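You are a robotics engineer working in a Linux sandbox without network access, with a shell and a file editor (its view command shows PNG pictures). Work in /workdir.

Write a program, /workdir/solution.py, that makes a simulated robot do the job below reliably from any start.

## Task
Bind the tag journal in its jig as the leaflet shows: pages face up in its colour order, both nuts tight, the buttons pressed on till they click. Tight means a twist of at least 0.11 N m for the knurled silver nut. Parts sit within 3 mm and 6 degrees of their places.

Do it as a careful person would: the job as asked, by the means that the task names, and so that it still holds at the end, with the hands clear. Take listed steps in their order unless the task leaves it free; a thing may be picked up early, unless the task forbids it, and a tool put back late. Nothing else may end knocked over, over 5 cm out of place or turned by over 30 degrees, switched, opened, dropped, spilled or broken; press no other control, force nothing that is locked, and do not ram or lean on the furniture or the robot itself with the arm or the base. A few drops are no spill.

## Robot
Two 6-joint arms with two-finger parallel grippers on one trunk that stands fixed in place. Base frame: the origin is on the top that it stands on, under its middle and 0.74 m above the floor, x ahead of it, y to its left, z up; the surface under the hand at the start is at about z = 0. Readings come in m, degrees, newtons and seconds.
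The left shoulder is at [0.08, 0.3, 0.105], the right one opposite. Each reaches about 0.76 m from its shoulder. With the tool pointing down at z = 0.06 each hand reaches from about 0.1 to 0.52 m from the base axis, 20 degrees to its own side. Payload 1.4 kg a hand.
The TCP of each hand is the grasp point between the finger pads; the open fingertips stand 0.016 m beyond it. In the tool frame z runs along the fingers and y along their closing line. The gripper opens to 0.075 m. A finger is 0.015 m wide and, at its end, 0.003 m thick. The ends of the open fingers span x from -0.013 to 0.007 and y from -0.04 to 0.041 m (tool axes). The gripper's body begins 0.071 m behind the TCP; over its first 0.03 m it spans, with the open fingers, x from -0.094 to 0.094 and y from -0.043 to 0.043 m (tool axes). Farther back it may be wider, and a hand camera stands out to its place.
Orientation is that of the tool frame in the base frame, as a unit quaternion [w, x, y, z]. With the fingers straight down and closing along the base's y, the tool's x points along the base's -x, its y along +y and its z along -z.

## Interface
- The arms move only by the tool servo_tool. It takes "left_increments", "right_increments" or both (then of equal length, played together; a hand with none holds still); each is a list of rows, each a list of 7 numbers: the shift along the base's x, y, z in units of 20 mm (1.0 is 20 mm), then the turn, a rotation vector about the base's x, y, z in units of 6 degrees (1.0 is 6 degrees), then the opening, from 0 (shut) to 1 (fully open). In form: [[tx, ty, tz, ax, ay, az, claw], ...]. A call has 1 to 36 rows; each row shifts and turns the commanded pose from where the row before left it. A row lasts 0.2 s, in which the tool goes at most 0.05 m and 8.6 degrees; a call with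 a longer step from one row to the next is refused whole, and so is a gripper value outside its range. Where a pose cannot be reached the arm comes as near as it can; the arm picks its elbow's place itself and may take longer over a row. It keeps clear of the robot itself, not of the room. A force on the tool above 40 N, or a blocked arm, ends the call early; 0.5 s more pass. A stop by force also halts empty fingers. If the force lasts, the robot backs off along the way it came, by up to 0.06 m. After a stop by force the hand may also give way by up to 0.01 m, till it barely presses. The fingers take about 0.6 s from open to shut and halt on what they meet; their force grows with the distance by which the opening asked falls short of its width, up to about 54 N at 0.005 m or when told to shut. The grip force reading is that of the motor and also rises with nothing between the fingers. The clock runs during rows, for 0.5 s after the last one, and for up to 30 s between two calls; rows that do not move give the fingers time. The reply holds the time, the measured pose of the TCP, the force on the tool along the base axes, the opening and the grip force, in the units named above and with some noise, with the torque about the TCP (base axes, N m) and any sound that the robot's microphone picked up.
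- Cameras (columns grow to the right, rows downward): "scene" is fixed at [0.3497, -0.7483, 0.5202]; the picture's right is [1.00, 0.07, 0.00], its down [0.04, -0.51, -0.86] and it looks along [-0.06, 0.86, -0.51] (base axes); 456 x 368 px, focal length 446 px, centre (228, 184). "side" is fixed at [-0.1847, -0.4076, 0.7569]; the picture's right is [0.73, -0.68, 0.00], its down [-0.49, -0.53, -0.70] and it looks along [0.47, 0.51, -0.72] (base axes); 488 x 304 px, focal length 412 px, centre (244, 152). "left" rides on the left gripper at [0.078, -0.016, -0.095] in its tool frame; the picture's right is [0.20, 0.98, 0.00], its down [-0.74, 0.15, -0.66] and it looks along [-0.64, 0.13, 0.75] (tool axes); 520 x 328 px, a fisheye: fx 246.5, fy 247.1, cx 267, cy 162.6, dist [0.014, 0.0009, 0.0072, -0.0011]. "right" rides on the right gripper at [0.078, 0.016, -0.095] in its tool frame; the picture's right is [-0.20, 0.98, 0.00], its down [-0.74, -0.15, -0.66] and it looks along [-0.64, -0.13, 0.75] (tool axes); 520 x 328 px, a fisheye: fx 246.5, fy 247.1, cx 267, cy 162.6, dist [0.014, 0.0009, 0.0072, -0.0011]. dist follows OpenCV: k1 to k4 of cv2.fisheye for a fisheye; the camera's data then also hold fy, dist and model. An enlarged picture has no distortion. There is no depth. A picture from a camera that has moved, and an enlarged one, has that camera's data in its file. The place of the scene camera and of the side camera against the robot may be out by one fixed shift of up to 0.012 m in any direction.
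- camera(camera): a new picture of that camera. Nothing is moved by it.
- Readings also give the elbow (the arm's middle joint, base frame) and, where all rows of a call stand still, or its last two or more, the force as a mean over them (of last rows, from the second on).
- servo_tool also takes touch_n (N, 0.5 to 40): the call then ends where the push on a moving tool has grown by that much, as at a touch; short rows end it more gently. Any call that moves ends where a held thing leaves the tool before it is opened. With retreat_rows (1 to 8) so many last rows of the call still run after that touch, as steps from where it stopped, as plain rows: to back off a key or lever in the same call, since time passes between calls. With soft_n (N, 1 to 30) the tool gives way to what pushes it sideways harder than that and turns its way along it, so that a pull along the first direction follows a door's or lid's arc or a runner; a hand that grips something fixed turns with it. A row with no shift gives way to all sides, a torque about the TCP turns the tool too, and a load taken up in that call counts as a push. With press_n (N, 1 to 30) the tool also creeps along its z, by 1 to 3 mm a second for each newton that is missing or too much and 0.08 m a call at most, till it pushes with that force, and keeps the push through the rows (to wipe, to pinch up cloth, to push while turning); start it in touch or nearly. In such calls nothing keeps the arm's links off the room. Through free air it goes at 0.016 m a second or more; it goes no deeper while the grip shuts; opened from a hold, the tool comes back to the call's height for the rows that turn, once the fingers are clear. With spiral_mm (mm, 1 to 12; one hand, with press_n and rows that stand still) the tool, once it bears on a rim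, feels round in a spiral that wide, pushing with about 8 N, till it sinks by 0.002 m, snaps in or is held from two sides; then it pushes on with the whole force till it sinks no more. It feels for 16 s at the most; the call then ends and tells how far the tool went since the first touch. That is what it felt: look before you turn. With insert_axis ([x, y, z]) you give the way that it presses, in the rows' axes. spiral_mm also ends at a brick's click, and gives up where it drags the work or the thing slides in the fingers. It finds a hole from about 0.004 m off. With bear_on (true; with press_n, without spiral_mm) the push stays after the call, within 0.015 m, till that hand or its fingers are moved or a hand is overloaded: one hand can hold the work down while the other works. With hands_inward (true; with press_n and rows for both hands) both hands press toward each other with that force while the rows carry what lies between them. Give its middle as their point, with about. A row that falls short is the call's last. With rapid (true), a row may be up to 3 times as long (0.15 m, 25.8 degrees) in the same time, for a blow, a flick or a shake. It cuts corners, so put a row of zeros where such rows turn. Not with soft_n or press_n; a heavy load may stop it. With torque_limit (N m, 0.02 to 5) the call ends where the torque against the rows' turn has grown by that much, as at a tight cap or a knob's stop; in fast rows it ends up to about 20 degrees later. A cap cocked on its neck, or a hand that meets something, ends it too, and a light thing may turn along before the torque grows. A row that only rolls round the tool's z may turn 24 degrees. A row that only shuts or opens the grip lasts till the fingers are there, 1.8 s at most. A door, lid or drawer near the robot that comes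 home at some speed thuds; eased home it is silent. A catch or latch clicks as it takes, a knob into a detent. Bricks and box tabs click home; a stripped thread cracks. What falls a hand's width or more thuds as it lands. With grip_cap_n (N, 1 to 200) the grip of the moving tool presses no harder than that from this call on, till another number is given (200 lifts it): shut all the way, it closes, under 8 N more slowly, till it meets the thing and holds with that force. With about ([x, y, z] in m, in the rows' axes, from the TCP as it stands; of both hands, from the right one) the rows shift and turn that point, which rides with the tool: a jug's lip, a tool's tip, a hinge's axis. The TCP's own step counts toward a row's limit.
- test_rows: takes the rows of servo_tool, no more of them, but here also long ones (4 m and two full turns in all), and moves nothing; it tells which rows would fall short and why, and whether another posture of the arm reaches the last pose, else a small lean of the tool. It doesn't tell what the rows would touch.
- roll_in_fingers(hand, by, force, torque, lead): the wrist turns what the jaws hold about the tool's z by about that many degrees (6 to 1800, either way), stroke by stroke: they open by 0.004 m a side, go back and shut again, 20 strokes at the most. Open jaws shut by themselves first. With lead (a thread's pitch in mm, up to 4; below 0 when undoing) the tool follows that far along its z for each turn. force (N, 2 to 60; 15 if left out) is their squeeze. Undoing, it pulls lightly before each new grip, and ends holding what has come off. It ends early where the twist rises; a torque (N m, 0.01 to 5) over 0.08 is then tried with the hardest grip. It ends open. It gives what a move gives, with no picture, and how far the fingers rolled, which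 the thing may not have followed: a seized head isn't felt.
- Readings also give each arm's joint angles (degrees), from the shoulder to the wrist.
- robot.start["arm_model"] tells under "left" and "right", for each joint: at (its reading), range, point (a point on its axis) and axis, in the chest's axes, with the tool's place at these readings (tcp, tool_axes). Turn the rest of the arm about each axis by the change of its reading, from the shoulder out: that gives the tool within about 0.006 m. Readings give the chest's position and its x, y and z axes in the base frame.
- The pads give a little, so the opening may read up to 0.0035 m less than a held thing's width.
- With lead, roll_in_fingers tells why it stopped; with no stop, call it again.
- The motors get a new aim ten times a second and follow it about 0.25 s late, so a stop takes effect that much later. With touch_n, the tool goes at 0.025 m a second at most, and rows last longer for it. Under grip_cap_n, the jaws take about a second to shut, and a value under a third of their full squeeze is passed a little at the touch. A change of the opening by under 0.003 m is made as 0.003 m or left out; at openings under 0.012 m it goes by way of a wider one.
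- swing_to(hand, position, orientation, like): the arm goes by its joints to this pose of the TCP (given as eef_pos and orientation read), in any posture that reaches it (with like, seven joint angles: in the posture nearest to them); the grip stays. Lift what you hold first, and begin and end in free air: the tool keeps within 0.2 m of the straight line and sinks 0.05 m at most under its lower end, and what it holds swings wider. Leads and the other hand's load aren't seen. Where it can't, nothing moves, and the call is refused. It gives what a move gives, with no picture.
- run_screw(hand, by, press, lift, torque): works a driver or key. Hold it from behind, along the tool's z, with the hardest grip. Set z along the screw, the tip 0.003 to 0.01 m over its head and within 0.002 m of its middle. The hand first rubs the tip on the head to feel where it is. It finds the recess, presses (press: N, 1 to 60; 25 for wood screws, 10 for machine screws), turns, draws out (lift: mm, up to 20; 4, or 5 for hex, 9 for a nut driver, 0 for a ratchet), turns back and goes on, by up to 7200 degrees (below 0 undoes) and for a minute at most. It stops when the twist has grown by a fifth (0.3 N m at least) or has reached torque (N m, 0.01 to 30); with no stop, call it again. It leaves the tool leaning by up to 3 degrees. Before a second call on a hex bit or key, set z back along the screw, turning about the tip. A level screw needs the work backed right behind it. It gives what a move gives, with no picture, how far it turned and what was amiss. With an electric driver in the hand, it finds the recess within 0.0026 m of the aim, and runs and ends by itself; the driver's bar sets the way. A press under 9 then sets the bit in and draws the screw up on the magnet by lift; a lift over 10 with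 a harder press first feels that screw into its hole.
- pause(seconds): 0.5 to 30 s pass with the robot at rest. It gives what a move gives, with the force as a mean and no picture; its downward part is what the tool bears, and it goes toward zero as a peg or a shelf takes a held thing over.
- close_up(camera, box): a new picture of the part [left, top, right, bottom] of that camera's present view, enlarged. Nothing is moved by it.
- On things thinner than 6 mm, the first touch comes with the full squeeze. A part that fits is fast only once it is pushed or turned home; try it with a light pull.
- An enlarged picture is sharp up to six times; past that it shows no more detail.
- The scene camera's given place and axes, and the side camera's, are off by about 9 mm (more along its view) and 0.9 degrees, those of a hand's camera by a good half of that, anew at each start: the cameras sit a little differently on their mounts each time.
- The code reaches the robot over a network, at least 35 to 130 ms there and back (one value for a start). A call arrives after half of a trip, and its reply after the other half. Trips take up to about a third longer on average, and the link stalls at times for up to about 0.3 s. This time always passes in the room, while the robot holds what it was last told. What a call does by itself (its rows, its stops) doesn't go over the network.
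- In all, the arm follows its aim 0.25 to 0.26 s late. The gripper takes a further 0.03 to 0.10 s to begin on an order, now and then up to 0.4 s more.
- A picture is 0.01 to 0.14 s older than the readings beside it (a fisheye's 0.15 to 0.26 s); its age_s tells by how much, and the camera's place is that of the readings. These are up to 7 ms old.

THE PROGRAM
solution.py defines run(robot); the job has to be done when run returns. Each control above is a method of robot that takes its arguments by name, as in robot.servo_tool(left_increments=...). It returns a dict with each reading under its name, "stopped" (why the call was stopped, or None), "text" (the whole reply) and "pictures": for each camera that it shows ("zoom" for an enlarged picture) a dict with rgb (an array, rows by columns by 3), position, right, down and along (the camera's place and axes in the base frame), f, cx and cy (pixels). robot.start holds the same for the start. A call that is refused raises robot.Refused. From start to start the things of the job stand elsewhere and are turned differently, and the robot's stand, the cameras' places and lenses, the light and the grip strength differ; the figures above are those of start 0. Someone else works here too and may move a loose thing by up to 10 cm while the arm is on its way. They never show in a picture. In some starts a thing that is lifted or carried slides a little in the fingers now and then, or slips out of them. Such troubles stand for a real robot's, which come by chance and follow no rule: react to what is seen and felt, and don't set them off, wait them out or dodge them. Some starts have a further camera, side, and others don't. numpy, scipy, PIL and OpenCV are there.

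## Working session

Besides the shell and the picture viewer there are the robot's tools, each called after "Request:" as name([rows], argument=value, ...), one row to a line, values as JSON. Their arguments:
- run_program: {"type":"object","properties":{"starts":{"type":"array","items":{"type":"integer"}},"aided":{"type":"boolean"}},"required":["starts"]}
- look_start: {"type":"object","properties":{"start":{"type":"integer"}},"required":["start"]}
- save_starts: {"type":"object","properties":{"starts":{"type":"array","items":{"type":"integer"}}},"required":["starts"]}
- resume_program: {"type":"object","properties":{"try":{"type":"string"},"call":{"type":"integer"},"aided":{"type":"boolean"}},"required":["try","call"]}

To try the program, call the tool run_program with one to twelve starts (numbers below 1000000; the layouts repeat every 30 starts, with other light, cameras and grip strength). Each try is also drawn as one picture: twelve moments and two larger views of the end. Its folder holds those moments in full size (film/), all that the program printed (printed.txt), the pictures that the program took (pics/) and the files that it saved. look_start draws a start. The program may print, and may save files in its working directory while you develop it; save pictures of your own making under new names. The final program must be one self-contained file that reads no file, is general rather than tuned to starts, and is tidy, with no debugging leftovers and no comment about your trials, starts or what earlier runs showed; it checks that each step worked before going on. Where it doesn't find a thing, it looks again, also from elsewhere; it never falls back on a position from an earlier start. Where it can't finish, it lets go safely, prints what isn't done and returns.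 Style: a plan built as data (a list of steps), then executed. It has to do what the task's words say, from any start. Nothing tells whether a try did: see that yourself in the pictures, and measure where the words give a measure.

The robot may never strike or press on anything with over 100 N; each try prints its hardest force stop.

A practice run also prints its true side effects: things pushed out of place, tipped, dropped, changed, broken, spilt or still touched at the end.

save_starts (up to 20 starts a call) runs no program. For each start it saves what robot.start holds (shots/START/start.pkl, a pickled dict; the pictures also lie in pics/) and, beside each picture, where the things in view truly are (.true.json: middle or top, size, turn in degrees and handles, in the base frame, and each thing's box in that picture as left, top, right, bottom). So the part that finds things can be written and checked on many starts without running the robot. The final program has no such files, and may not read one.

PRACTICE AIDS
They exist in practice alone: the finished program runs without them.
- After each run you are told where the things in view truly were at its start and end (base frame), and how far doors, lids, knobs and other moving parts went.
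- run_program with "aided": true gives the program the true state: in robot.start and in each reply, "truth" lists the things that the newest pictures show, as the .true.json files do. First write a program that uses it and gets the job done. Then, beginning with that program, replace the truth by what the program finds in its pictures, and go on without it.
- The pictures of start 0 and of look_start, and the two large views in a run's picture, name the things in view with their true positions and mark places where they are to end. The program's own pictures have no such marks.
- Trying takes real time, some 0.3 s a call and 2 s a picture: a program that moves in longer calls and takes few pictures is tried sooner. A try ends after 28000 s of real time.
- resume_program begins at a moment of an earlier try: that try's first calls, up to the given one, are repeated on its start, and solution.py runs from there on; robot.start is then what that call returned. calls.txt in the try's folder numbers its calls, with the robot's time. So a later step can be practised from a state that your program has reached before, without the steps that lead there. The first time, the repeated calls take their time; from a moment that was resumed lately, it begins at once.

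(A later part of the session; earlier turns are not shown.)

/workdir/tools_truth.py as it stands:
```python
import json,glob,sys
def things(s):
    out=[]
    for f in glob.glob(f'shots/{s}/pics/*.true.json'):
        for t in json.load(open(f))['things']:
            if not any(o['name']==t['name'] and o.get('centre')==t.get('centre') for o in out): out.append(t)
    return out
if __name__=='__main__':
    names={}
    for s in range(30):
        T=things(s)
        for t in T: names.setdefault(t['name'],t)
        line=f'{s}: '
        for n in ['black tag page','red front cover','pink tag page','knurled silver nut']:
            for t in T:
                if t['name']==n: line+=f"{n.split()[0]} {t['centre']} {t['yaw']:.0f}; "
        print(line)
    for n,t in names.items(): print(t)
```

```bash
cd /workdir; python3 - <<'E'
from tools_truth import *
for s in range(30):
    T=things(s)
    b=[t for t in T if t['name']=='black tag page'][0]['centre']
    print(s,b[:2],[(t['name'].split()[1],t['centre'],t['tilt']) for t in T if 'button' in t['name'] or 'nut' in t['name']])
E
cat > solution.py <<'E'
import numpy as np, cv2
def save(name,p):
    cv2.imwrite(name,p['rgb'][...,::-1])
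def run(robot):
    print(robot.start.get('truth'))
    r=robot.close_up(camera='side',box=[40,10,250,190]); save('z0.png',r['pictures']['zoom'])
    print({k:v for k,v in r['pictures']['zoom'].items() if k!='rgb'}, r['pictures']['zoom']['rgb'].shape)
    print(r['text'])
    for i,b in enumerate([[50,50,140,130],[120,20,210,100],[70,110,160,190],[140,70,230,150]]):
        r=robot.close_up(camera='side',box=b); save(f'z{i+1}.png',r['pictures']['zoom'])
    r=robot.close_up(camera='side',box=[200,125,290,200]); save(f'z5.png',r['pictures']['zoom'])
    r=robot.close_up(camera='scene',box=[170,150,300,250]); save(f'z6.png',r['pictures']['zoom'])
    r=robot.close_up(camera='scene',box=[290,190,420,280]); save(f'z7.png',r['pictures']['zoom'])
    r=robot.close_up(camera='scene',box=[230,290,320,350]); save(f'z8.png',r['pictures']['zoom'])
    print(r['text'])
    print([a for a in dir(robot) if not a.startswith('_')])
E
```

```text
0 [0.243, 0.295] [('silver', [0.11, 0.001, 0.006], 0), ('silver', [0.065, -0.1, 0.006], 0)]
1 [0.243, 0.095] [('silver', [0.254, -0.571, 0.015], 0), ('silver', [0.177, -0.56, 0.007], 90)]
2 [0.243, 0.245] [('silver', [0.164, -0.076, 0.006], 0), ('silver', [0.132, -0.256, 0.006], 0)]
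3 [0.243, 0.195] [('silver', [0.165, -0.077, 0.006], 0), ('silver', [0.109, -0.183, 0.006], 0)]
4 [0.243, 0.295] [('silver', [0.284, -0.422, 0.007], 90), ('silver', [0.219, -0.362, 0.015], 0)]
5 [0.243, 0.295] [('silver', [0.194, -0.262, 0.015], 0), ('silver', [0.267, -0.135, 0.015], 0)]
6 [0.243, 0.295] [('silver', [0.156, 0.065, 0.006], 0), ('silver', [0.286, -0.251, 0.015], 0)]
7 [0.243, 0.395] [('silver', [0.12, 0.095, 0.006], 0), ('silver', [0.173, -0.16, 0.006], 0)]
8 [0.243, 0.295] [('silver', [0.286, -0.125, 0.015], 0), ('silver', [0.218, -0.368, 0.015], 0)]
9 [0.243, 0.395] [('silver', [0.148, 0.034, 0.006], 0), ('silver', [0.299, -0.267, 0.015], 0)]
10 [0.243, 0.195] [('silver', [0.272, -0.406, 0.015], 0), ('silver', [0.256, -0.456, 0.015], 0)]
11 [0.243, 0.195] [('silver', [0.168, -0.044, 0.006], 0), ('silver', [0.251, -0.49, 0.015], 0)]
12 [0.243, 0.245] [('silver', [0.146, -0.164, 0.006], 0), ('silver', [0.257, -0.19, 0.015], 0)]
13 [0.243, 0.345] [('silver', [0.164, 0.104, 0.006], 0), ('silver', [0.295, -0.315, 0.015], 0)]
14 [0.243, 0.395] [('silver', [0.119, -0.124, 0.006], 0), ('silver', [0.273, -0.244, 0.015], 0)]
15 [0.243, 0.295] [('silver', [0.292, -0.334, 0.015], 0), ('silver', [0.203, -0.139, 0.015], 0)]
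16 [0.243, 0.095] [('cream', [0.361, -0.492, 0.014], 0), ('teal', [0.399, -0.587, 0.014], 0)]
17 [0.193, 0.245] [('silver', [0.188, -0.404, 0.015], 0), ('cream', [0.418, -0.451, 0.014], 0)]
18 [0.243, 0.395] [('silver', [0.204, -0.244, 0.015], 0), ('silver', [0.205, -0.04, 0.015], 0)]
19 [0.243, 0.295] [('silver', [0.14, -0.22, 0.006], 0), ('silver', [0.196, -0.24, 0.015], 0)]
20 [0.243, 0.195] [('silver', [0.226, -0.511, 0.015], 0), ('silver', [0.164, -0.502, 0.006], 0)]
21 [0.193, 0.345] [('silver', [0.215, -0.255, 0.015], 0), ('silver', [0.137, -0.082, 0.015], 0)]
22 [0.243, 0.295] [('silver', [0.274, -0.396, 0.015], 0), ('silver', [0.119, -0.095, 0.006], 0)]
23 [0.243, 0.195] [('silver', [0.171, -0.12, 0.006], 0), ('silver', [0.167, -0.301, 0.006], 0)]
24 [0.243, 0.295] [('silver', [0.288, -0.377, 0.015], 0), ('silver', [0.169, -0.196, 0.006], 0)]
25 [0.243, 0.395] [('silver', [0.1, 0.088, 0.006], 0), ('silver', [0.234, -0.037, 0.015], 0)]
26 [0.243, 0.345] [('silver', [0.214, -0.177, 0.015], 0), ('silver', [0.118, -0.038, 0.006], 0)]
27 [0.243, 0.195] [('silver', [0.163, -0.219, 0.006], 0), ('silver', [0.189, -0.337, 0.015], 0)]
28 [0.243, 0.095] [('silver', [0.282, -0.544, 0.015], 0), ('silver', [0.287, -0.302, 0.015], 0)]
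29 [0.243, 0.295] [('silver', [0.272, -0.143, 0.015], 0), ('silver', [0.108, -0.116, 0.006], 0)]
```

Request:
run_program(starts=[1], aided=true)

```text
start 1: the program ran to its end; ended at 1 s after 9 calls; force stops 0; side effects: none; picture: runs/004_start1/film.png
truly, at the start (base frame, m): black tag page middle [0.243, 0.095, 0.02], turned -90.0 degrees; brown spacer strip middle [0.233, -0.02, 0.019], turned -90.0 degrees; pink tag page middle [0.338, -0.395, 0.02], turned -90.0 degrees; brown spacer strip middle [0.233, -0.076, 0.019], turned -90.0 degrees; cream tag page middle [0.433, -0.055, 0.02], turned -90.0 degrees; brown spacer strip middle [0.233, -0.132, 0.019], turned -90.0 degrees; teal tag page middle [0.338, 0.095, 0.02], turned -90.0 degrees; brown spacer strip middle [0.233, -0.188, 0.019], turned -90.0 degrees; yellow tag page middle [0.338, -0.055, 0.02], turned -90.0 degrees; brown spacer strip middle [0.233, -0.244, 0.019], turned -90.0 degrees; purple tag page middle [0.433, 0.095, 0.02], turned -90.0 degrees; brown spacer strip middle [0.233, -0.3, 0.019], turned -90.0 degrees; red front cover middle [0.433, -0.395, 0.022], turned -90.0 degrees; brass binding bar middle [0.233, -0.38, 0.019], turned -90.0 degrees; knurled silver nut middle [0.254, -0.571, 0.015], turned -171.0 degrees; knurled silver nut middle [0.177, -0.56, 0.007], turned -93.0 degrees
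truly, at the end (base frame, m): black tag page middle [0.243, 0.095, 0.02], turned -90.0 degrees; brown spacer strip middle [0.233, -0.02, 0.019], turned -90.0 degrees; pink tag page middle [0.338, -0.395, 0.02], turned -90.0 degrees; brown spacer strip middle [0.233, -0.076, 0.019], turned -90.0 degrees; cream tag page middle [0.433, -0.055, 0.02], turned -90.0 degrees; brown spacer strip middle [0.233, -0.132, 0.019], turned -90.0 degrees; teal tag page middle [0.338, 0.095, 0.02], turned -90.0 degrees; brown spacer strip middle [0.233, -0.188, 0.019], turned -90.0 degrees; yellow tag page middle [0.338, -0.055, 0.02], turned -90.0 degrees; brown spacer strip middle [0.233, -0.244, 0.019], turned -90.0 degrees; purple tag page middle [0.433, 0.095, 0.02], turned -90.0 degrees; brown spacer strip middle [0.233, -0.3, 0.019], turned -90.0 degrees; red front cover middle [0.433, -0.395, 0.022], turned -90.0 degrees; brass binding bar middle [0.233, -0.38, 0.019], turned -90.0 degrees; knurled silver nut middle [0.254, -0.571, 0.015], turned -171.0 degrees; knurled silver nut middle [0.177, -0.56, 0.007], turned -93.0 degrees
90.0, 'tilt': 0, 'foot_top_z': [0.017, 0.02]}, {'name': 'pink tag page', 'centre': [0.338, -0.395, 0.02], 'size': [0.125, 0.056, 0.006], 'yaw': -90.0, 'tilt': 0, 'foot_top_z': [0.017, 0.023]}, {'name': 'brown spacer strip', 'centre': [0.233, -0.076, 0.019], 'size': [0.016, 0.056, 0.003], 'yaw': -90.0, 'tilt': 0, 'foot_top_z': [0.017, 0.02]}, {'name': 'cream tag page', 'centre': [0.433, -0.055, 0.02], 'size': [0.125, 0.056, 0.006], 'yaw': -90.0, 'tilt': 0, 'foot_top_z': [0.017, 0.023]}, {'name': 'brown spacer strip', 'centre': [0.233, -0.132, 0.019], 'size': [0.016, 0.056, 0.003], 'yaw': -90.0, 'tilt': 0, 'foot_top_z': [0.017, 0.02]}, {'name': 'teal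 tag page', 'centre': [0.338, 0.095, 0.02], 'size': [0.125, 0.056, 0.006], 'yaw': -90.0, 'tilt': 0, 'foot_top_z': [0.017, 0.023]}, {'name': 'brown spacer strip', 'centre': [0.233, -0.188, 0.019], 'size': [0.016, 0.056, 0.003], 'yaw': -90.0, 'tilt': 0, 'foot_top_z': [0.017, 0.02]}, {'name': 'yellow tag page', 'centre': [0.338, -0.055, 0.02], 'size': [0.125, 0.056, 0.006], 'yaw': -90.0, 'tilt': 0, 'foot_top_z': [0.017, 0.023]}, {'name': 'brown spacer strip', 'centre': [0.233, -0.244, 0.019], 'size': [0.016, 0.056, 0.003], 'yaw': -90.0, 'tilt': 0, 'foot_top_z': [0.017, 0.02]}, {'name': 'purple tag page', 'centre': [0.433, 0.095, 0.02], 'size': [0.125, 0.056, 0.006], 'yaw': -90.0, 'tilt': 0, 'foot_top_z': [0.017, 0.023]}, {'name': 'brown spacer strip', 'centre': [0.233, -0.3, 0.019], 'size': [0.016, 0.056, 0.003], 'yaw': -90.0, 'tilt': 0, 'foot_top_z': [0.017, 0.02]}, {'name': 'red front cover', 'centre': [0.433, -0.395, 0.022], 'size': [0.125, 0.056, 0.01], 'yaw': -90.0, 'tilt': 0, 'foot_top_z': [0.017, 0.027]}, {'name': 'brass binding bar', 'centre': [0.233, -0.38, 0.019], 'size': [0.016, 0.056, 0.004], 'yaw': -90.0, 'tilt': 0, 'foot_top_z': [0.017, 0.021]}, {'name': 'knurled silver nut', 'centre': [0.254, -0.571, 0.015], 'size': [0.016, 0.016, 0.011], 'yaw': -171.0, 'tilt': 0, 'foot_top_z': [0.009, 0.02]}, {'name': 'knurled silver nut', 'centre': [0.177, -0.56, 0.007], 'size': [0.016, 0.016, 0.011], 'yaw': -93.0, 'tilt': 90, 'foot_top_z': [-0.003, 0.018]}]
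{'position': array([-0.1685,  0.3747,  0.7738]), 'right': array([-0.7552, -0.6555,  0.    ]), 'down': array([-0.4581,  0.5277, -0.7153]), 'along': array([ 0.4689, -0.5402, -0.6988]), 'f': 703.4, 'cx': 411.2, 'cy': 239.8, 'age_s': 0.028} (304, 488, 3)
1.69 times; it has an f, cx and cy of its own
5.07 times; it has an f, cx and cy of its own
['Refused', 'start']
```

```bash
cd /workdir/runs/004_start1; ls -R . | head -50; cat calls.txt; python3 -c "
import cv2,numpy as np,glob
fs=sorted(glob.glob('**/z*.png',recursive=True));print(fs)
ims=[cv2.resize(cv2.imread(f),(900,620),interpolation=cv2.INTER_CUBIC) for f in fs]
cv2.imwrite('/workdir/pics/m.png',np.vstack([np.hstack(ims[1:3]),np.hstack(ims[3:5])]))
cv2.imwrite('/workdir/pics/m2.png',np.vstack([np.hstack(ims[5:7]),np.hstack(ims[7:9])]))
"
```

```text
.:
calls.txt
film
film.png
pics
printed.txt
solution.py
z0.png
z1.png
z2.png
z3.png
z4.png
z5.png
z6.png
z7.png
z8.png

./film:
00_0s.png
01_0s.png
02_0s.png
03_0s.png
04_0s.png
05_0s.png
06_1s.png
07_1s.png
08_1s.png
09_1s.png
10_1s.png
11_1s.png

./pics:
000_left.json
000_left.png
000_right.json
000_right.png
000_scene.json
000_scene.png
000_side.json
000_side.png
001_zoom.json
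001_zoom.png
002_zoom.json
002_zoom.png
003_zoom.json
003_zoom.png
004_zoom.json
004_zoom.png
005_zoom.json
005_zoom.png
1 0.1 s close_up
2 0.2 s close_up
3 0.3 s close_up
4 0.5 s close_up
5 0.6 s close_up
6 0.7 s close_up
7 0.9 s close_up
8 1.0 s close_up
9 1.1 s close_up
['z0.png', 'z1.png', 'z2.png', 'z3.png', 'z4.png', 'z5.png', 'z6.png', 'z7.png', 'z8.png']
```

View /workdir/pics/m.png

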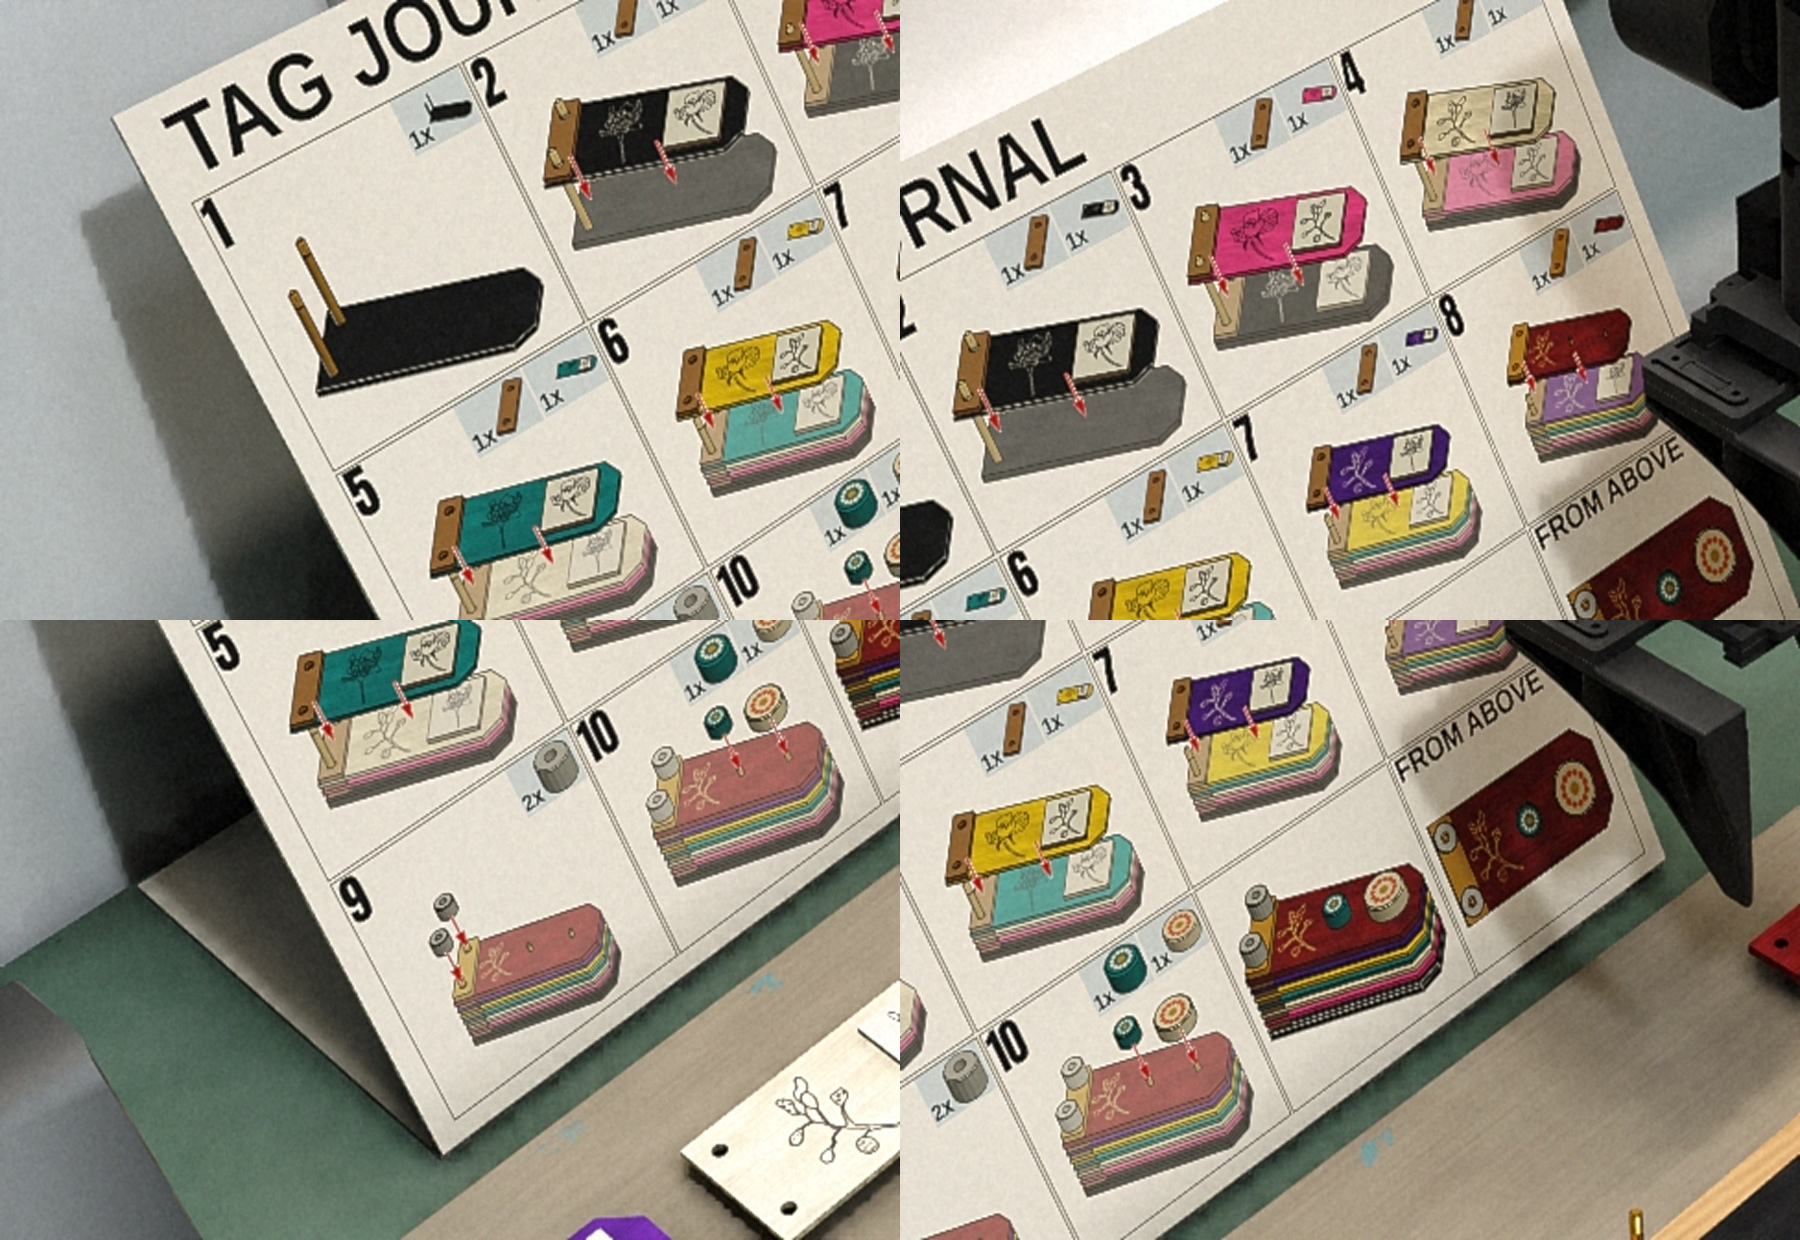

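View /workdir/pics/m2.png

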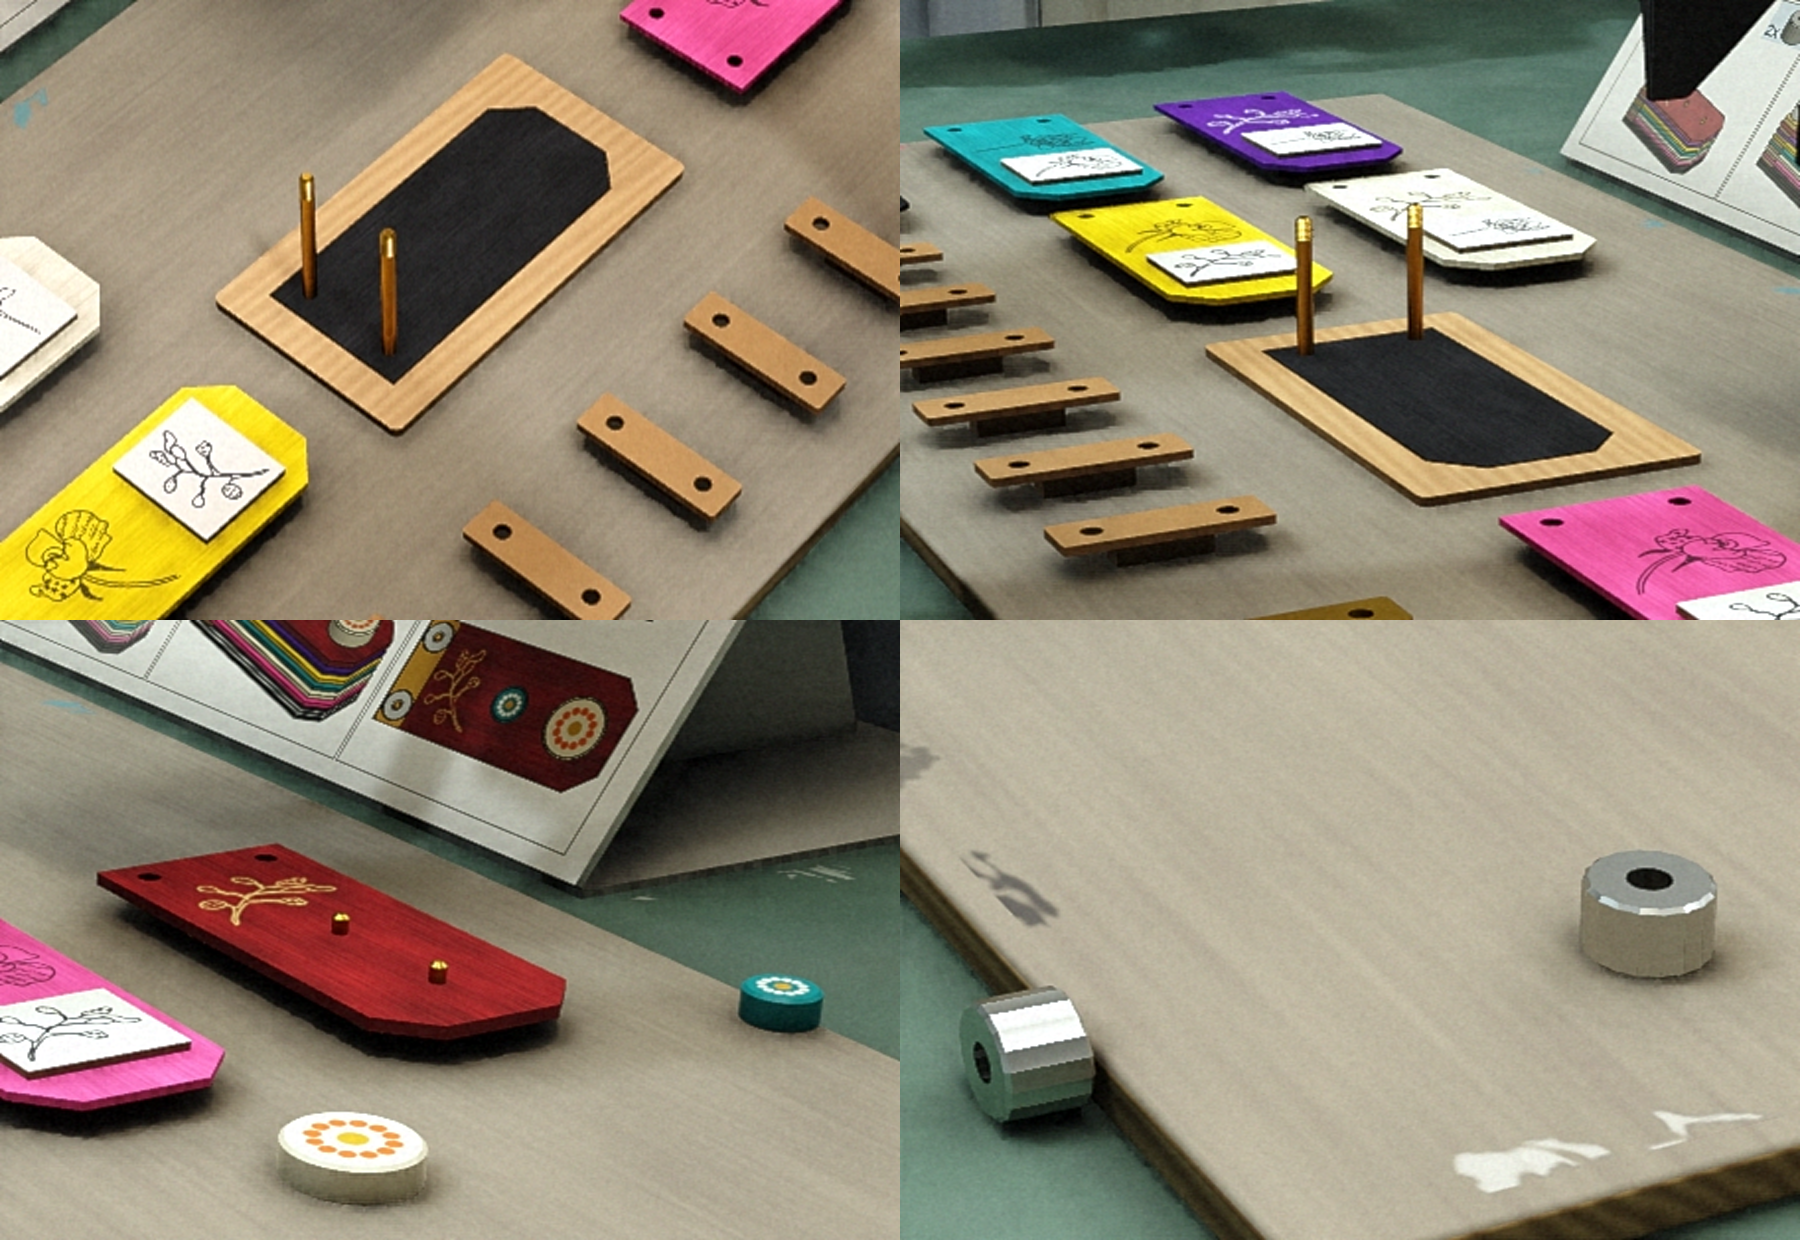

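```bash
cd /workdir; cat > solution.py <<'E'
import numpy as np, cv2, time, pickle
from scipy.spatial.transform import Rotation as Rot
def save(name,p):
    cv2.imwrite(name,p['rgb'][...,::-1])
def run(robot):
    def show(tag,r):
        q=r['left_orientation']; R=Rot.from_quat([q[1],q[2],q[3],q[0]])
        print(tag,r['time_s'],np.round(np.array(r['left_eef_pos'])*1000,1),np.round((R*Rot.from_euler('y',180,degrees=True)).as_euler('xyz',degrees=True),2),r['left_force'],r['left_moment'],r['left_opening'],r['left_joint angles'],r['stopped'],list(r.get('pictures',{})))
    def mv(rows,**k):
        t=time.time()
        r=robot.servo_tool(left_increments=rows,**k)
        show(f'{np.round(np.sum(rows,0)[:3]*20,2)} {time.time()-t:.2f}',r)
        return r
    show('s',robot.start)
    r=mv([[0,0,0,0,0,0,1]]); print(r['text']); print(r.keys())
    r=mv([[0,0,0,0,0,0,1]])
    r=mv([[-0.2,-1.4,-0.15,0,0,-1.4,1]]*10)
    r=mv([[0,0,0,0,0,-1,1]])
    r=mv([[0,0,0,0,0,0,1]])
    r=mv([[0,0,0,0,0,0,1]]*5)
    t=time.time(); r=robot.camera(camera='left'); print('cam',time.time()-t,r.keys(),r['text']); save('a.png',r['pictures']['left'])
    t=time.time(); r=robot.close_up(camera='left',box=[130,0,390,164]); print('cam',time.time()-t,r.keys(),r['text']); save('b.png',r['pictures']['zoom'])
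    print({k:v for k,v in r['pictures']['zoom'].items() if k!='rgb'}, r['pictures']['zoom']['rgb'].shape)
    t=time.time(); r=robot.close_up(camera='left',box=[130,20,390,280]); print('cam',time.time()-t,r.keys(),r['text']); save('c.png',r['pictures']['zoom'])
    print({k:v for k,v in r['pictures']['zoom'].items() if k!='rgb'}, r['pictures']['zoom']['rgb'].shape)
    for ax in range(3):
        for s in [1]*6+[-1]*10:
            row=[0,0,0,0,0,0,1]; row[ax]=s*0.05
            mv([row])
    r=mv([[0,0,0,0,0,0,0]])
    r=robot.camera(camera='left'); save('d.png',r['pictures']['left'])
    print(robot.test_rows(left_increments=[[0,-10,0,0,0,0,1]]))
E
```

```text
(no output)
```

Request:
run_program(starts=[0])

```text
start 0: the program ran to its end; ended at 46 s after 60 calls; force stops 0; side effects: none; picture: runs/005_start0/film.png
truly, at the start (base frame, m): black tag page middle [0.243, 0.295, 0.02], turned -90.0 degrees; brown spacer strip middle [0.233, 0.18, 0.019], turned -90.0 degrees; pink tag page middle [0.338, -0.195, 0.02], turned -90.0 degrees; brown spacer strip middle [0.233, 0.124, 0.019], turned -90.0 degrees; cream tag page middle [0.433, 0.145, 0.02], turned -90.0 degrees; brown spacer strip middle [0.233, 0.068, 0.019], turned -90.0 degrees; teal tag page middle [0.338, 0.295, 0.02], turned -90.0 degrees; brown spacer strip middle [0.233, 0.012, 0.019], turned -90.0 degrees; yellow tag page middle [0.338, 0.145, 0.02], turned -90.0 degrees; brown spacer strip middle [0.233, -0.044, 0.019], turned -90.0 degrees; purple tag page middle [0.433, 0.295, 0.02], turned -90.0 degrees; brown spacer strip middle [0.233, -0.1, 0.019], turned -90.0 degrees; red front cover middle [0.433, -0.195, 0.022], turned -90.0 degrees; brass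 binding bar middle [0.233, -0.18, 0.019], turned -90.0 degrees; knurled silver nut middle [0.11, 0.001, 0.006], turned 85.0 degrees; knurled silver nut middle [0.065, -0.1, 0.006], turned 15.0 degrees
truly, at the end (base frame, m): black tag page middle [0.243, 0.295, 0.02], turned -90.0 degrees; brown spacer strip middle [0.233, 0.18, 0.019], turned -90.0 degrees; pink tag page middle [0.338, -0.195, 0.02], turned -90.0 degrees; brown spacer strip middle [0.233, 0.124, 0.019], turned -90.0 degrees; cream tag page middle [0.433, 0.145, 0.02], turned -90.0 degrees; brown spacer strip middle [0.233, 0.068, 0.019], turned -90.0 degrees; teal tag page middle [0.338, 0.295, 0.02], turned -90.0 degrees; brown spacer strip middle [0.233, 0.012, 0.019], turned -90.0 degrees; yellow tag page middle [0.338, 0.145, 0.02], turned -90.0 degrees; brown spacer strip middle [0.233, -0.044, 0.019], turned -90.0 degrees; purple tag page middle [0.433, 0.295, 0.02], turned -90.0 degrees; brown spacer strip middle [0.233, -0.1, 0.019], turned -90.0 degrees; red front cover middle [0.433, -0.195, 0.022], turned -90.0 degrees; brass binding bar middle [0.233, -0.18, 0.019], turned -90.0 degrees; knurled silver nut middle [0.11, 0.001, 0.006], turned 85.0 degrees; knurled silver nut middle [0.065, -0.1, 0.006], turned 15.0 degrees
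 89.5, -41.8] None []
[0. 0. 1.] 0.43 36.0 [354.8  12.7 104.8] [ -0.16  -0.49 -89.92] [0.2, 0.6, 0.0] [0.0, 0.02, -0.05] 0.075 [48.2, 41.1, 0.0, 53.1, 85.5, 89.5, -41.7] None []
[0. 0. 1.] 0.44 36.8 [355.   12.7 106.6] [ -0.16  -0.49 -89.92] [-3.3, 6.0, -2.1] [-0.04, 0.0, 0.01] 0.075 [48.2, 41.3, 0.0, 52.5, 86.0, 89.5, -41.7] None []
[ 0.  0. -1.] 0.43 37.5 [354.5  13.  105. ] [ -0.32  -0.32 -89.92] [-3.5, 4.8, -2.0] [-0.02, -0.01, -0.03] 0.075 [48.2, 41.3, 0.0, 52.7, 85.9, 89.6, -41.7] None []
[ 0.  0. -1.] 0.38 38.3 [354.5  13.4 104.5] [ -0.32  -0.32 -89.84] [1.0, -1.9, 2.5] [-0.01, 0.01, -0.06] 0.075 [48.1, 41.3, 0.0, 53.0, 85.7, 89.6, -41.7] None []
[ 0.  0. -1.] 0.49 39.0 [354.4  13.5 104.5] [ -0.41  -0.24 -89.84] [1.0, -1.2, 1.9] [0.01, 0.02, 0.01] 0.075 [48.1, 41.3, 0.0, 53.0, 85.8, 89.6, -41.7] None []
[ 0.  0. -1.] 0.40 39.8 [354.3  13.9 101.2] [ -0.49  -0.16 -89.84] [4.9, -5.9, 2.3] [0.06, 0.06, -0.02] 0.075 [48.1, 41.2, 0.0, 53.9, 85.2, 89.6, -41.7] None []
[ 0.  0. -1.] 0.41 40.5 [353.6  14.4  99.9] [ -0.65   0.   -89.84] [5.6, -6.1, 1.9] [0.02, 0.01, -0.04] 0.075 [48.1, 41.1, 0.0, 54.5, 84.8, 89.6, -41.7] None []
[ 0.  0. -1.] 0.42 41.3 [354.7  14.1  99.3] [ -0.49  -0.16 -89.84] [2.7, -3.1, 1.8] [0.03, 0.03, -0.01] 0.075 [48.1, 41.1, 0.0, 54.5, 84.6, 89.6, -41.7] None []
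[ 0.  0. -1.] 0.43 42.0 [354.   14.5  97.1] [ -0.65   0.   -89.84] [5.2, -5.7, 1.8] [0.04, 0.03, -0.01] 0.075 [48.1, 41.0, 0.0, 55.2, 84.1, 89.6, -41.7] None []
[ 0.  0. -1.] 0.40 42.8 [354.   14.6  97.1] [ -0.65   0.   -89.84] [3.9, -4.7, 1.6] [0.03, 0.04, -0.03] 0.075 [48.1, 41.0, 0.0, 55.2, 84.1, 89.6, -41.7] None []
[ 0.  0. -1.] 0.45 43.6 [354.   13.9  96.1] [ -0.65   0.   -89.84] [5.5, -5.2, 1.2] [0.04, 0.02, -0.02] 0.075 [48.1, 41.0, 0.0, 55.4, 83.9, 89.6, -41.7] None []
[ 0.  0. -1.] 0.49 44.3 [353.7  13.7  95.1] [ -0.65   0.   -89.84] [5.2, -5.3, 2.5] [0.0, 0.02, -0.04] 0.075 [48.2, 41.0, 0.0, 55.6, 83.7, 89.6, -41.7] None []
[0 0 0] 0.58 45.5 [354.3  12.8  96.7] [-4.100e-01 -8.000e-02 -8.984e+01] [2.0, -2.6, 1.7] [0.03, 0.01, 0.01] 0.0 [48.2, 41.1, 0.0, 55.1, 84.0, 89.6, -41.6] None []
{'stopped': None, 'text': 'left hand would fall short: row 1 (row 1: joint 4 at its end (1 is at the shoulder); short by 0.176 m and 0.0 degrees; no clear posture reaches the last pose from here)', 'left hand would fall short': 'row 1 (row 1: joint 4 at its end (1 is at the shoulder); short by 0.176 m and 0.0 degrees; no clear posture reaches the last pose from here)', 'pictures': {}}
```

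```bash
cd /workdir/runs/005_start0; cut -c1-230 printed.txt | sed 's/None \[\]//' | head -75; python3 -c "
import cv2,numpy as np,glob
ims=[cv2.resize(cv2.imread(f+'.png'),(780,492),interpolation=cv2.INTER_CUBIC) for f in 'abcd']
cv2.imwrite('/workdir/pics/m.png',np.vstack([np.hstack(ims[0:2]),np.hstack(ims[2:4])]))
"
```

```text
s 0.0 [398.4 297.  129.8] [-0.34 -0.23  0.34] [0.2, -0.2, 0.2] [-0.01, 0.0, -0.02] 0.075 [0.3, 24.8, 0.0, 73.2, 81.8, 89.7, 0.6] None ['scene', 'right', 'left', 'side']
[0 0 0] 0.38 0.8 [398.4 296.8 129.9] [-0.34 -0.23  0.34] [0.1, -0.6, -0.5] [0.02, 0.01, -0.03] 0.075 [0.3, 24.8, 0.0, 73.2, 81.8, 89.7, 0.6] 
time_s: 0.8
left_eef_pos: [0.3984, 0.2968, 0.1299]
left_orientation: [0.002, -0.003, 1.0, -0.003]
left_force: [0.1, -0.6, -0.5]
left_mean force: [0.43, -0.35, 0.19]
left_moment: [0.02, 0.01, -0.03]
left_opening: 0.075
left_finger_force: 0.0
left_joint angles: [0.3, 24.8, 0.0, 73.2, 81.8, 89.7, 0.6]
left_elbow: [0.191, 0.2991, 0.345]
right_eef_pos: [0.3981, -0.2977, 0.1311]
right_orientation: [0.001, 0.002, 1.0, 0.003]
right_force: [0.8, -0.2, -1.2]
right_mean force: [0.33, 0.03, 0.05]
right_moment: [0.02, 0.03, 0.01]
right_opening: 0.075
right_finger_force: 0.1
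right_joint angles: [0.2, 24.9, 0.0, 72.7, 82.3, 89.7, 0.4]
right_elbow: [0.191, -0.3, 0.3451]
left joints allow a turn about the tool's z of: [120.0, -120.0]
chest position: [0.0, -0.0001, 0.1051]
chest axes: [[1.0, 0.0, 0.0], [0.0, 1.0, 0.0], [0.0, 0.0, 1.0]]
dict_keys(['stopped', 'text', 'time_s', 'left_eef_pos', 'left_orientation', 'left_force', 'left_mean force', 'left_moment', 'left_opening', 'left_finger_force', 'left_joint angles', 'left_elbow', 'right_eef_pos', 'right_orientatio
[0 0 0] 0.37 1.5 [398.4 296.8 129.9] [-0.34 -0.23  0.34] [-0.4, -1.1, -0.4] [0.03, 0.03, 0.0] 0.075 [0.3, 24.8, 0.0, 73.2, 81.8, 89.7, 0.6] 
[ -40. -280.  -30.] 1.25 4.1 [357.9  16.7 100.9] [ -0.34  -0.31 -83.51] [-6.6, 7.3, -3.3] [-0.1, 0.01, 0.06] 0.075 [47.0, 41.9, 0.0, 52.7, 85.3, 89.5, -36.5] 
[0 0 0] 0.38 4.8 [358.   17.7  99.7] [ -0.41  -0.24 -89.27] [7.2, -7.6, 2.2] [0.01, 0.08, 0.08] 0.075 [47.3, 41.0, 0.0, 54.6, 84.5, 89.6, -42.0] 
[0 0 0] 0.35 5.6 [357.7  17.8  99.4] [ -0.49  -0.16 -89.35] [5.4, -4.2, 1.7] [0.0, 0.03, 0.05] 0.075 [47.4, 41.0, 0.0, 54.8, 84.5, 89.6, -42.0] 
[0 0 0] 0.78 7.2 [357.6  17.8  99.4] [ -0.49  -0.16 -89.35] [4.3, -4.7, 1.6] [-0.02, 0.04, 0.06] 0.075 [47.4, 41.0, 0.0, 54.8, 84.5, 89.6, -42.0] 
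cam 0.658780574798584 dict_keys(['stopped', 'text', 'taken', 'pictures']) taken
cam 0.5905532836914062 dict_keys(['stopped', 'text', '1.53 times; it has an f, cx and cy of its own', 'pictures']) 1.53 times; it has an f, cx and cy of its own
{'position': array([0.342 , 0.0951, 0.1929]), 'right': array([ 0.9769,  0.2137, -0.0068]), 'down': array([ 0.1655, -0.7358,  0.6566]), 'along': array([ 0.1353, -0.6426, -0.7542]), 'f': 377.4, 'cx': 277.2, 'cy': 422.8, 'age_s': 0.2
cam 0.4816887378692627 dict_keys(['stopped', 'text', '1.60 times; it has an f, cx and cy of its own', 'pictures']) 1.60 times; it has an f, cx and cy of its own
{'position': array([0.342 , 0.0951, 0.1929]), 'right': array([ 0.9769,  0.2137, -0.0068]), 'down': array([ 0.1655, -0.7358,  0.6566]), 'along': array([ 0.1353, -0.6426, -0.7542]), 'f': 393.9, 'cx': 277.0, 'cy': 290.4, 'age_s': 0.2
[1. 0. 0.] 0.45 8.1 [358.5  17.2 100.1] [ -0.33  -0.32 -89.35] [-4.4, 5.1, -2.5] [-0.03, 0.02, 0.06] 0.075 [47.4, 41.0, 0.0, 54.4, 84.5, 89.6, -42.1] 
[1. 0. 0.] 0.54 9.1 [360.6  16.1 100.6] [ -0.16  -0.49 -89.35] [-5.7, 6.1, -2.8] [-0.02, 0.0, 0.05] 0.075 [47.3, 41.4, 0.0, 53.7, 84.6, 89.6, -42.1] 
[1. 0. 0.] 0.46 9.8 [361.2  16.  101.3] [ -0.    -0.65 -89.35] [-5.4, 5.8, -2.1] [-0.04, 0.02, 0.03] 0.075 [47.2, 41.4, 0.0, 53.5, 84.7, 89.6, -42.2] 
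[1. 0. 0.] 0.45 10.6 [361.8  16.1 101. ] [ -0.    -0.65 -89.35] [-4.6, 4.9, -2.5] [-0.07, 0.01, 0.04] 0.075 [47.2, 41.5, 0.0, 53.4, 84.7, 89.6, -42.2] 
[1. 0. 0.] 0.47 11.4 [362.8  16.3 101.3] [ -0.    -0.65 -89.35] [-6.1, 5.3, -3.2] [-0.02, -0.01, 0.04] 0.075 [47.1, 41.7, 0.0, 52.9, 84.9, 89.6, -42.4] 
[1. 0. 0.] 0.54 12.1 [363.5  16.  100.6] [ -0.    -0.65 -89.35] [-6.2, 5.2, -2.9] [0.0, 0.0, 0.04] 0.075 [47.0, 41.9, 0.0, 52.8, 84.9, 89.6, -42.4] 
[-1.  0.  0.] 0.46 12.9 [363.5  16.  100.6] [ -0.    -0.65 -89.35] [-4.3, 4.2, -1.5] [-0.03, 0.01, 0.04] 0.075 [47.0, 41.9, 0.0, 52.8, 84.9, 89.6, -42.4] 
[-1.  0.  0.] 0.47 13.7 [361.3  17.4  98.7] [ -0.41  -0.24 -89.51] [4.9, -6.1, 1.3] [-0.01, 0.03, 0.0] 0.075 [47.1, 41.7, 0.0, 53.6, 84.8, 89.6, -42.4] 
[-1.  0.  0.] 0.45 14.4 [361.1  17.2  99.4] [ -0.32  -0.16 -89.51] [0.0, -0.4, -1.5] [-0.04, 0.02, 0.04] 0.075 [47.2, 41.6, 0.0, 53.6, 84.8, 89.6, -42.4] 
[-1.  0.  0.] 0.42 15.2 [360.7  16.8 100. ] [ -0.41  -0.24 -89.67] [3.3, -3.4, 1.1] [0.01, 0.02, 0.03] 0.075 [47.2, 41.6, 0.0, 53.5, 84.9, 89.5, -42.3] 
[-1.  0.  0.] 0.39 15.9 [359.7  17.1  98.8] [-4.100e-01 -8.000e-02 -8.968e+01] [5.3, -5.0, 1.0] [0.02, 0.0, -0.03] 0.075 [47.3, 41.6, 0.0, 53.9, 84.8, 89.6, -42.3] 
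[-1.  0.  0.] 0.39 16.7 [358.6  17.7  98.5] [-5.700e-01 -8.000e-02 -8.968e+01] [5.8, -5.6, 2.4] [0.03, 0.03, -0.06] 0.075 [47.4, 41.3, 0.0, 54.3, 84.7, 89.6, -42.3] 
[-1.  0.  0.] 0.47 17.5 [357.5  18.2  98.6] [ -0.65   0.   -89.68] [5.2, -5.1, 2.8] [0.04, 0.04, -0.01] 0.075 [47.4, 40.9, 0.0, 55.0, 84.4, 89.6, -42.3] 
[-1.  0.  0.] 0.37 18.2 [356.5  17.9  98.3] [ -0.65   0.   -89.84] [5.3, -5.4, 1.6] [0.01, 0.04, -0.04] 0.075 [47.5, 40.8, 0.0, 55.3, 84.3, 89.6, -42.3] 
[-1.  0.  0.] 0.37 19.0 [355.4  18.7  98.1] [ -0.65   0.   -89.84] [5.8, -5.0, 2.0] [0.02, 0.03, -0.02] 0.075 [47.6, 40.4, 0.0, 56.0, 84.0, 89.6, -42.3] 
[-1.  0.  0.] 0.38 19.8 [354.5  18.7  98.1] [ -0.65   0.   -89.92] [6.2, -5.3, 1.3] [0.06, 0.04, -0.05] 0.075 [47.7, 40.2, 0.0, 56.4, 83.8, 89.6, -42.2] 
[0. 1. 0.] 0.37 20.5 [354.4  18.7  98.1] [ -0.65   0.   -89.92] [4.9, -4.5, 2.1] [0.03, 0.05, -0.05] 0.075 [47.7, 40.2, 0.0, 56.4, 83.8, 89.6, -42.2] 
[0. 1. 0.] 0.38 21.3 [354.9  20.1  98.9] [ -0.65   0.   -89.68] [1.4, -2.4, -0.1] [0.0, 0.03, 0.0] 0.075 [47.5, 40.0, 0.0, 56.5, 83.9, 89.6, -42.3] 
[0. 1. 0.] 0.37 22.1 [354.3  20.2  99.3] [ -0.65   0.   -89.84] [5.2, -5.5, 0.6] [0.01, 0.01, -0.03] 0.075 [47.5, 39.8, 0.0, 56.8, 83.8, 89.6, -42.2] 
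[0. 1. 0.] 0.49 22.9 [353.8  21.8  98.9] [ -0.65   0.   -89.68] [5.2, -5.6, 1.5] [0.03, 0.05, -0.02] 0.075 [47.4, 39.4, 0.0, 57.5, 83.5, 89.6, -42.2] 
[0. 1. 0.] 0.38 23.6 [353.9  22.4  98.9] [ -0.65   0.   -89.6 ] [5.7, -6.0, 2.6] [0.02, 0.07, 0.02] 0.075 [47.4, 39.3, 0.0, 57.7, 83.4, 89.6, -42.2] 
[0. 1. 0.] 0.37 24.4 [353.5  23.2  98.7] [ -0.65   0.   -89.6 ] [5.9, -6.9, 2.3] [0.03, 0.0, 0.0] 0.075 [47.4, 39.0, 0.0, 58.2, 83.2, 89.6, -42.3] 
[ 0. -1.  0.] 0.37 25.1 [353.6  23.4  98.5] [ -0.65   0.   -89.6 ] [4.0, -5.7, 1.4] [0.05, 0.02, 0.0] 0.075 [47.3, 39.0, 0.0, 58.2, 83.2, 89.6, -42.3] 
[ 0. -1.  0.] 0.43 26.0 [354.4  21.5 100.2] [ -0.33  -0.32 -89.67] [0.7, -2.1, 0.4] [-0.03, 0.03, 0.03] 0.075 [47.4, 39.1, 0.0, 57.6, 83.3, 89.6, -42.2] 
[ 0. -1.  0.] 0.38 26.8 [354.4  20.5 100.7] [ -0.24  -0.4  -89.67] [-4.3, 4.6, -2.1] [0.0, -0.01, 0.01] 0.075 [47.5, 39.2, 0.0, 57.4, 83.3, 89.6, -42.2] 
[ 0. -1.  0.] 0.39 27.5 [355.   19.3 100.4] [ -0.24  -0.4  -89.84] [-5.4, 5.7, -2.8] [-0.01, -0.01, 0.05] 0.075 [47.6, 39.4, 0.0, 57.0, 83.3, 89.6, -42.2] 
[ 0. -1.  0.] 0.49 28.3 [355.6  18.2 101.1] [ -0.16  -0.49 -89.84] [-4.2, 5.5, -2.2] [-0.03, -0.04, -0.05] 0.075 [47.6, 39.8, 0.0, 56.2, 83.7, 89.6, -42.2] 
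[ 0. -1.  0.] 0.40 29.1 [355.6  17.2 100.7] [ -0.16  -0.49 -89.92] [-4.7, 6.2, -2.2] [-0.07, 0.01, -0.05] 0.075 [47.7, 40.0, 0.0, 55.9, 83.8, 89.6, -42.2] 
[ 0. -1.  0.] 0.40 29.8 [355.5  16.  100.2] [ -0.16  -0.49 -89.92] [-5.8, 5.8, -2.8] [0.03, -0.02, -0.04] 0.075 [47.8, 40.2, 0.0, 55.7, 83.8, 89.6, -42.1] 
[ 0. -1.  0.] 0.39 30.6 [355.5  15.9 100.2] [ -0.16  -0.49 -89.92] [-4.5, 6.0, -3.1] [-0.03, 0.01, -0.02] 0.075 [47.8, 40.2, 0.0, 55.7, 83.8, 89.6, -42.1] 
[ 0. -1.  0.] 0.42 31.3 [355.3  14.9 100.9] [ -0.16  -0.49 -89.92] [-5.0, 5.9, -2.5] [-0.03, -0.02, -0.07] 0.075 [47.9, 40.5, 0.0, 55.1, 84.1, 89.6, -42.0] 
[ 0. -1.  0.] 0.43 32.1 [355.1  13.5 100.4] [ -0.16  -0.49 -89.92] [-4.3, 5.9, -2.1] [-0.07, 0.0, -0.06] 0.075 [48.1, 40.8, 0.0, 54.7, 84.2, 89.6, -41.9] 
[0. 0. 1.] 0.44 32.8 [354.9  13.  101.3] [ -0.16  -0.49 -89.92] [-6.5, 8.1, -3.3] [-0.06, -0.05, -0.04] 0.075 [48.1, 40.9, 0.0, 54.4, 84.5, 89.5, -41.8] 
[0. 0. 1.] 0.58 33.7 [355.8  12.7 102.1] [-8.000e-02 -5.700e-01 -8.992e+01] [1.6, -1.5, 0.2] [-0.05, -0.04, 0.0] 0.075 [48.1, 41.1, 0.0, 53.8, 84.8, 89.6, -41.8] 
[0. 0. 1.] 0.43 34.5 [355.   13.5 102.6] [ -0.24  -0.4  -89.92] [-4.1, 4.9, -2.7] [-0.07, 0.02, -0.05] 0.075 [48.1, 41.1, 0.0, 53.7, 85.1, 89.6, -41.8] 
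[0. 0. 1.] 0.44 35.2 [354.7  12.7 103.7] [ -0.24  -0.4  -89.92] [-3.9, 5.3, -3.1] [-0.02, -0.04, -0.03] 0.075 [48.2, 41.1, 0.0, 53.4, 85.3, 89.5, -41.8] 
[0. 0. 1.] 0.43 36.0 [354.8  12.7 104.8] [ -0.16  -0.49 -89.92] [0.2, 0.6, 0.0] [0.0, 0.02, -0.05] 0.075 [48.2, 41.1, 0.0, 53.1, 85.5, 89.5, -41.7] 
[0. 0. 1.] 0.44 36.8 [355.   12.7 106.6] [ -0.16  -0.49 -89.92] [-3.3, 6.0, -2.1] [-0.04, 0.0, 0.01] 0.075 [48.2, 41.3, 0.0, 52.5, 86.0, 89.5, -41.7] 
[ 0.  0. -1.] 0.43 37.5 [354.5  13.  105. ] [ -0.32  -0.32 -89.92] [-3.5, 4.8, -2.0] [-0.02, -0.01, -0.03] 0.075 [48.2, 41.3, 0.0, 52.7, 85.9, 89.6, -41.7] 
[ 0.  0. -1.] 0.38 38.3 [354.5  13.4 104.5] [ -0.32  -0.32 -89.84] [1.0, -1.9, 2.5] [-0.01, 0.01, -0.06] 0.075 [48.1, 41.3, 0.0, 53.0, 85.7, 89.6, -41.7] 
```

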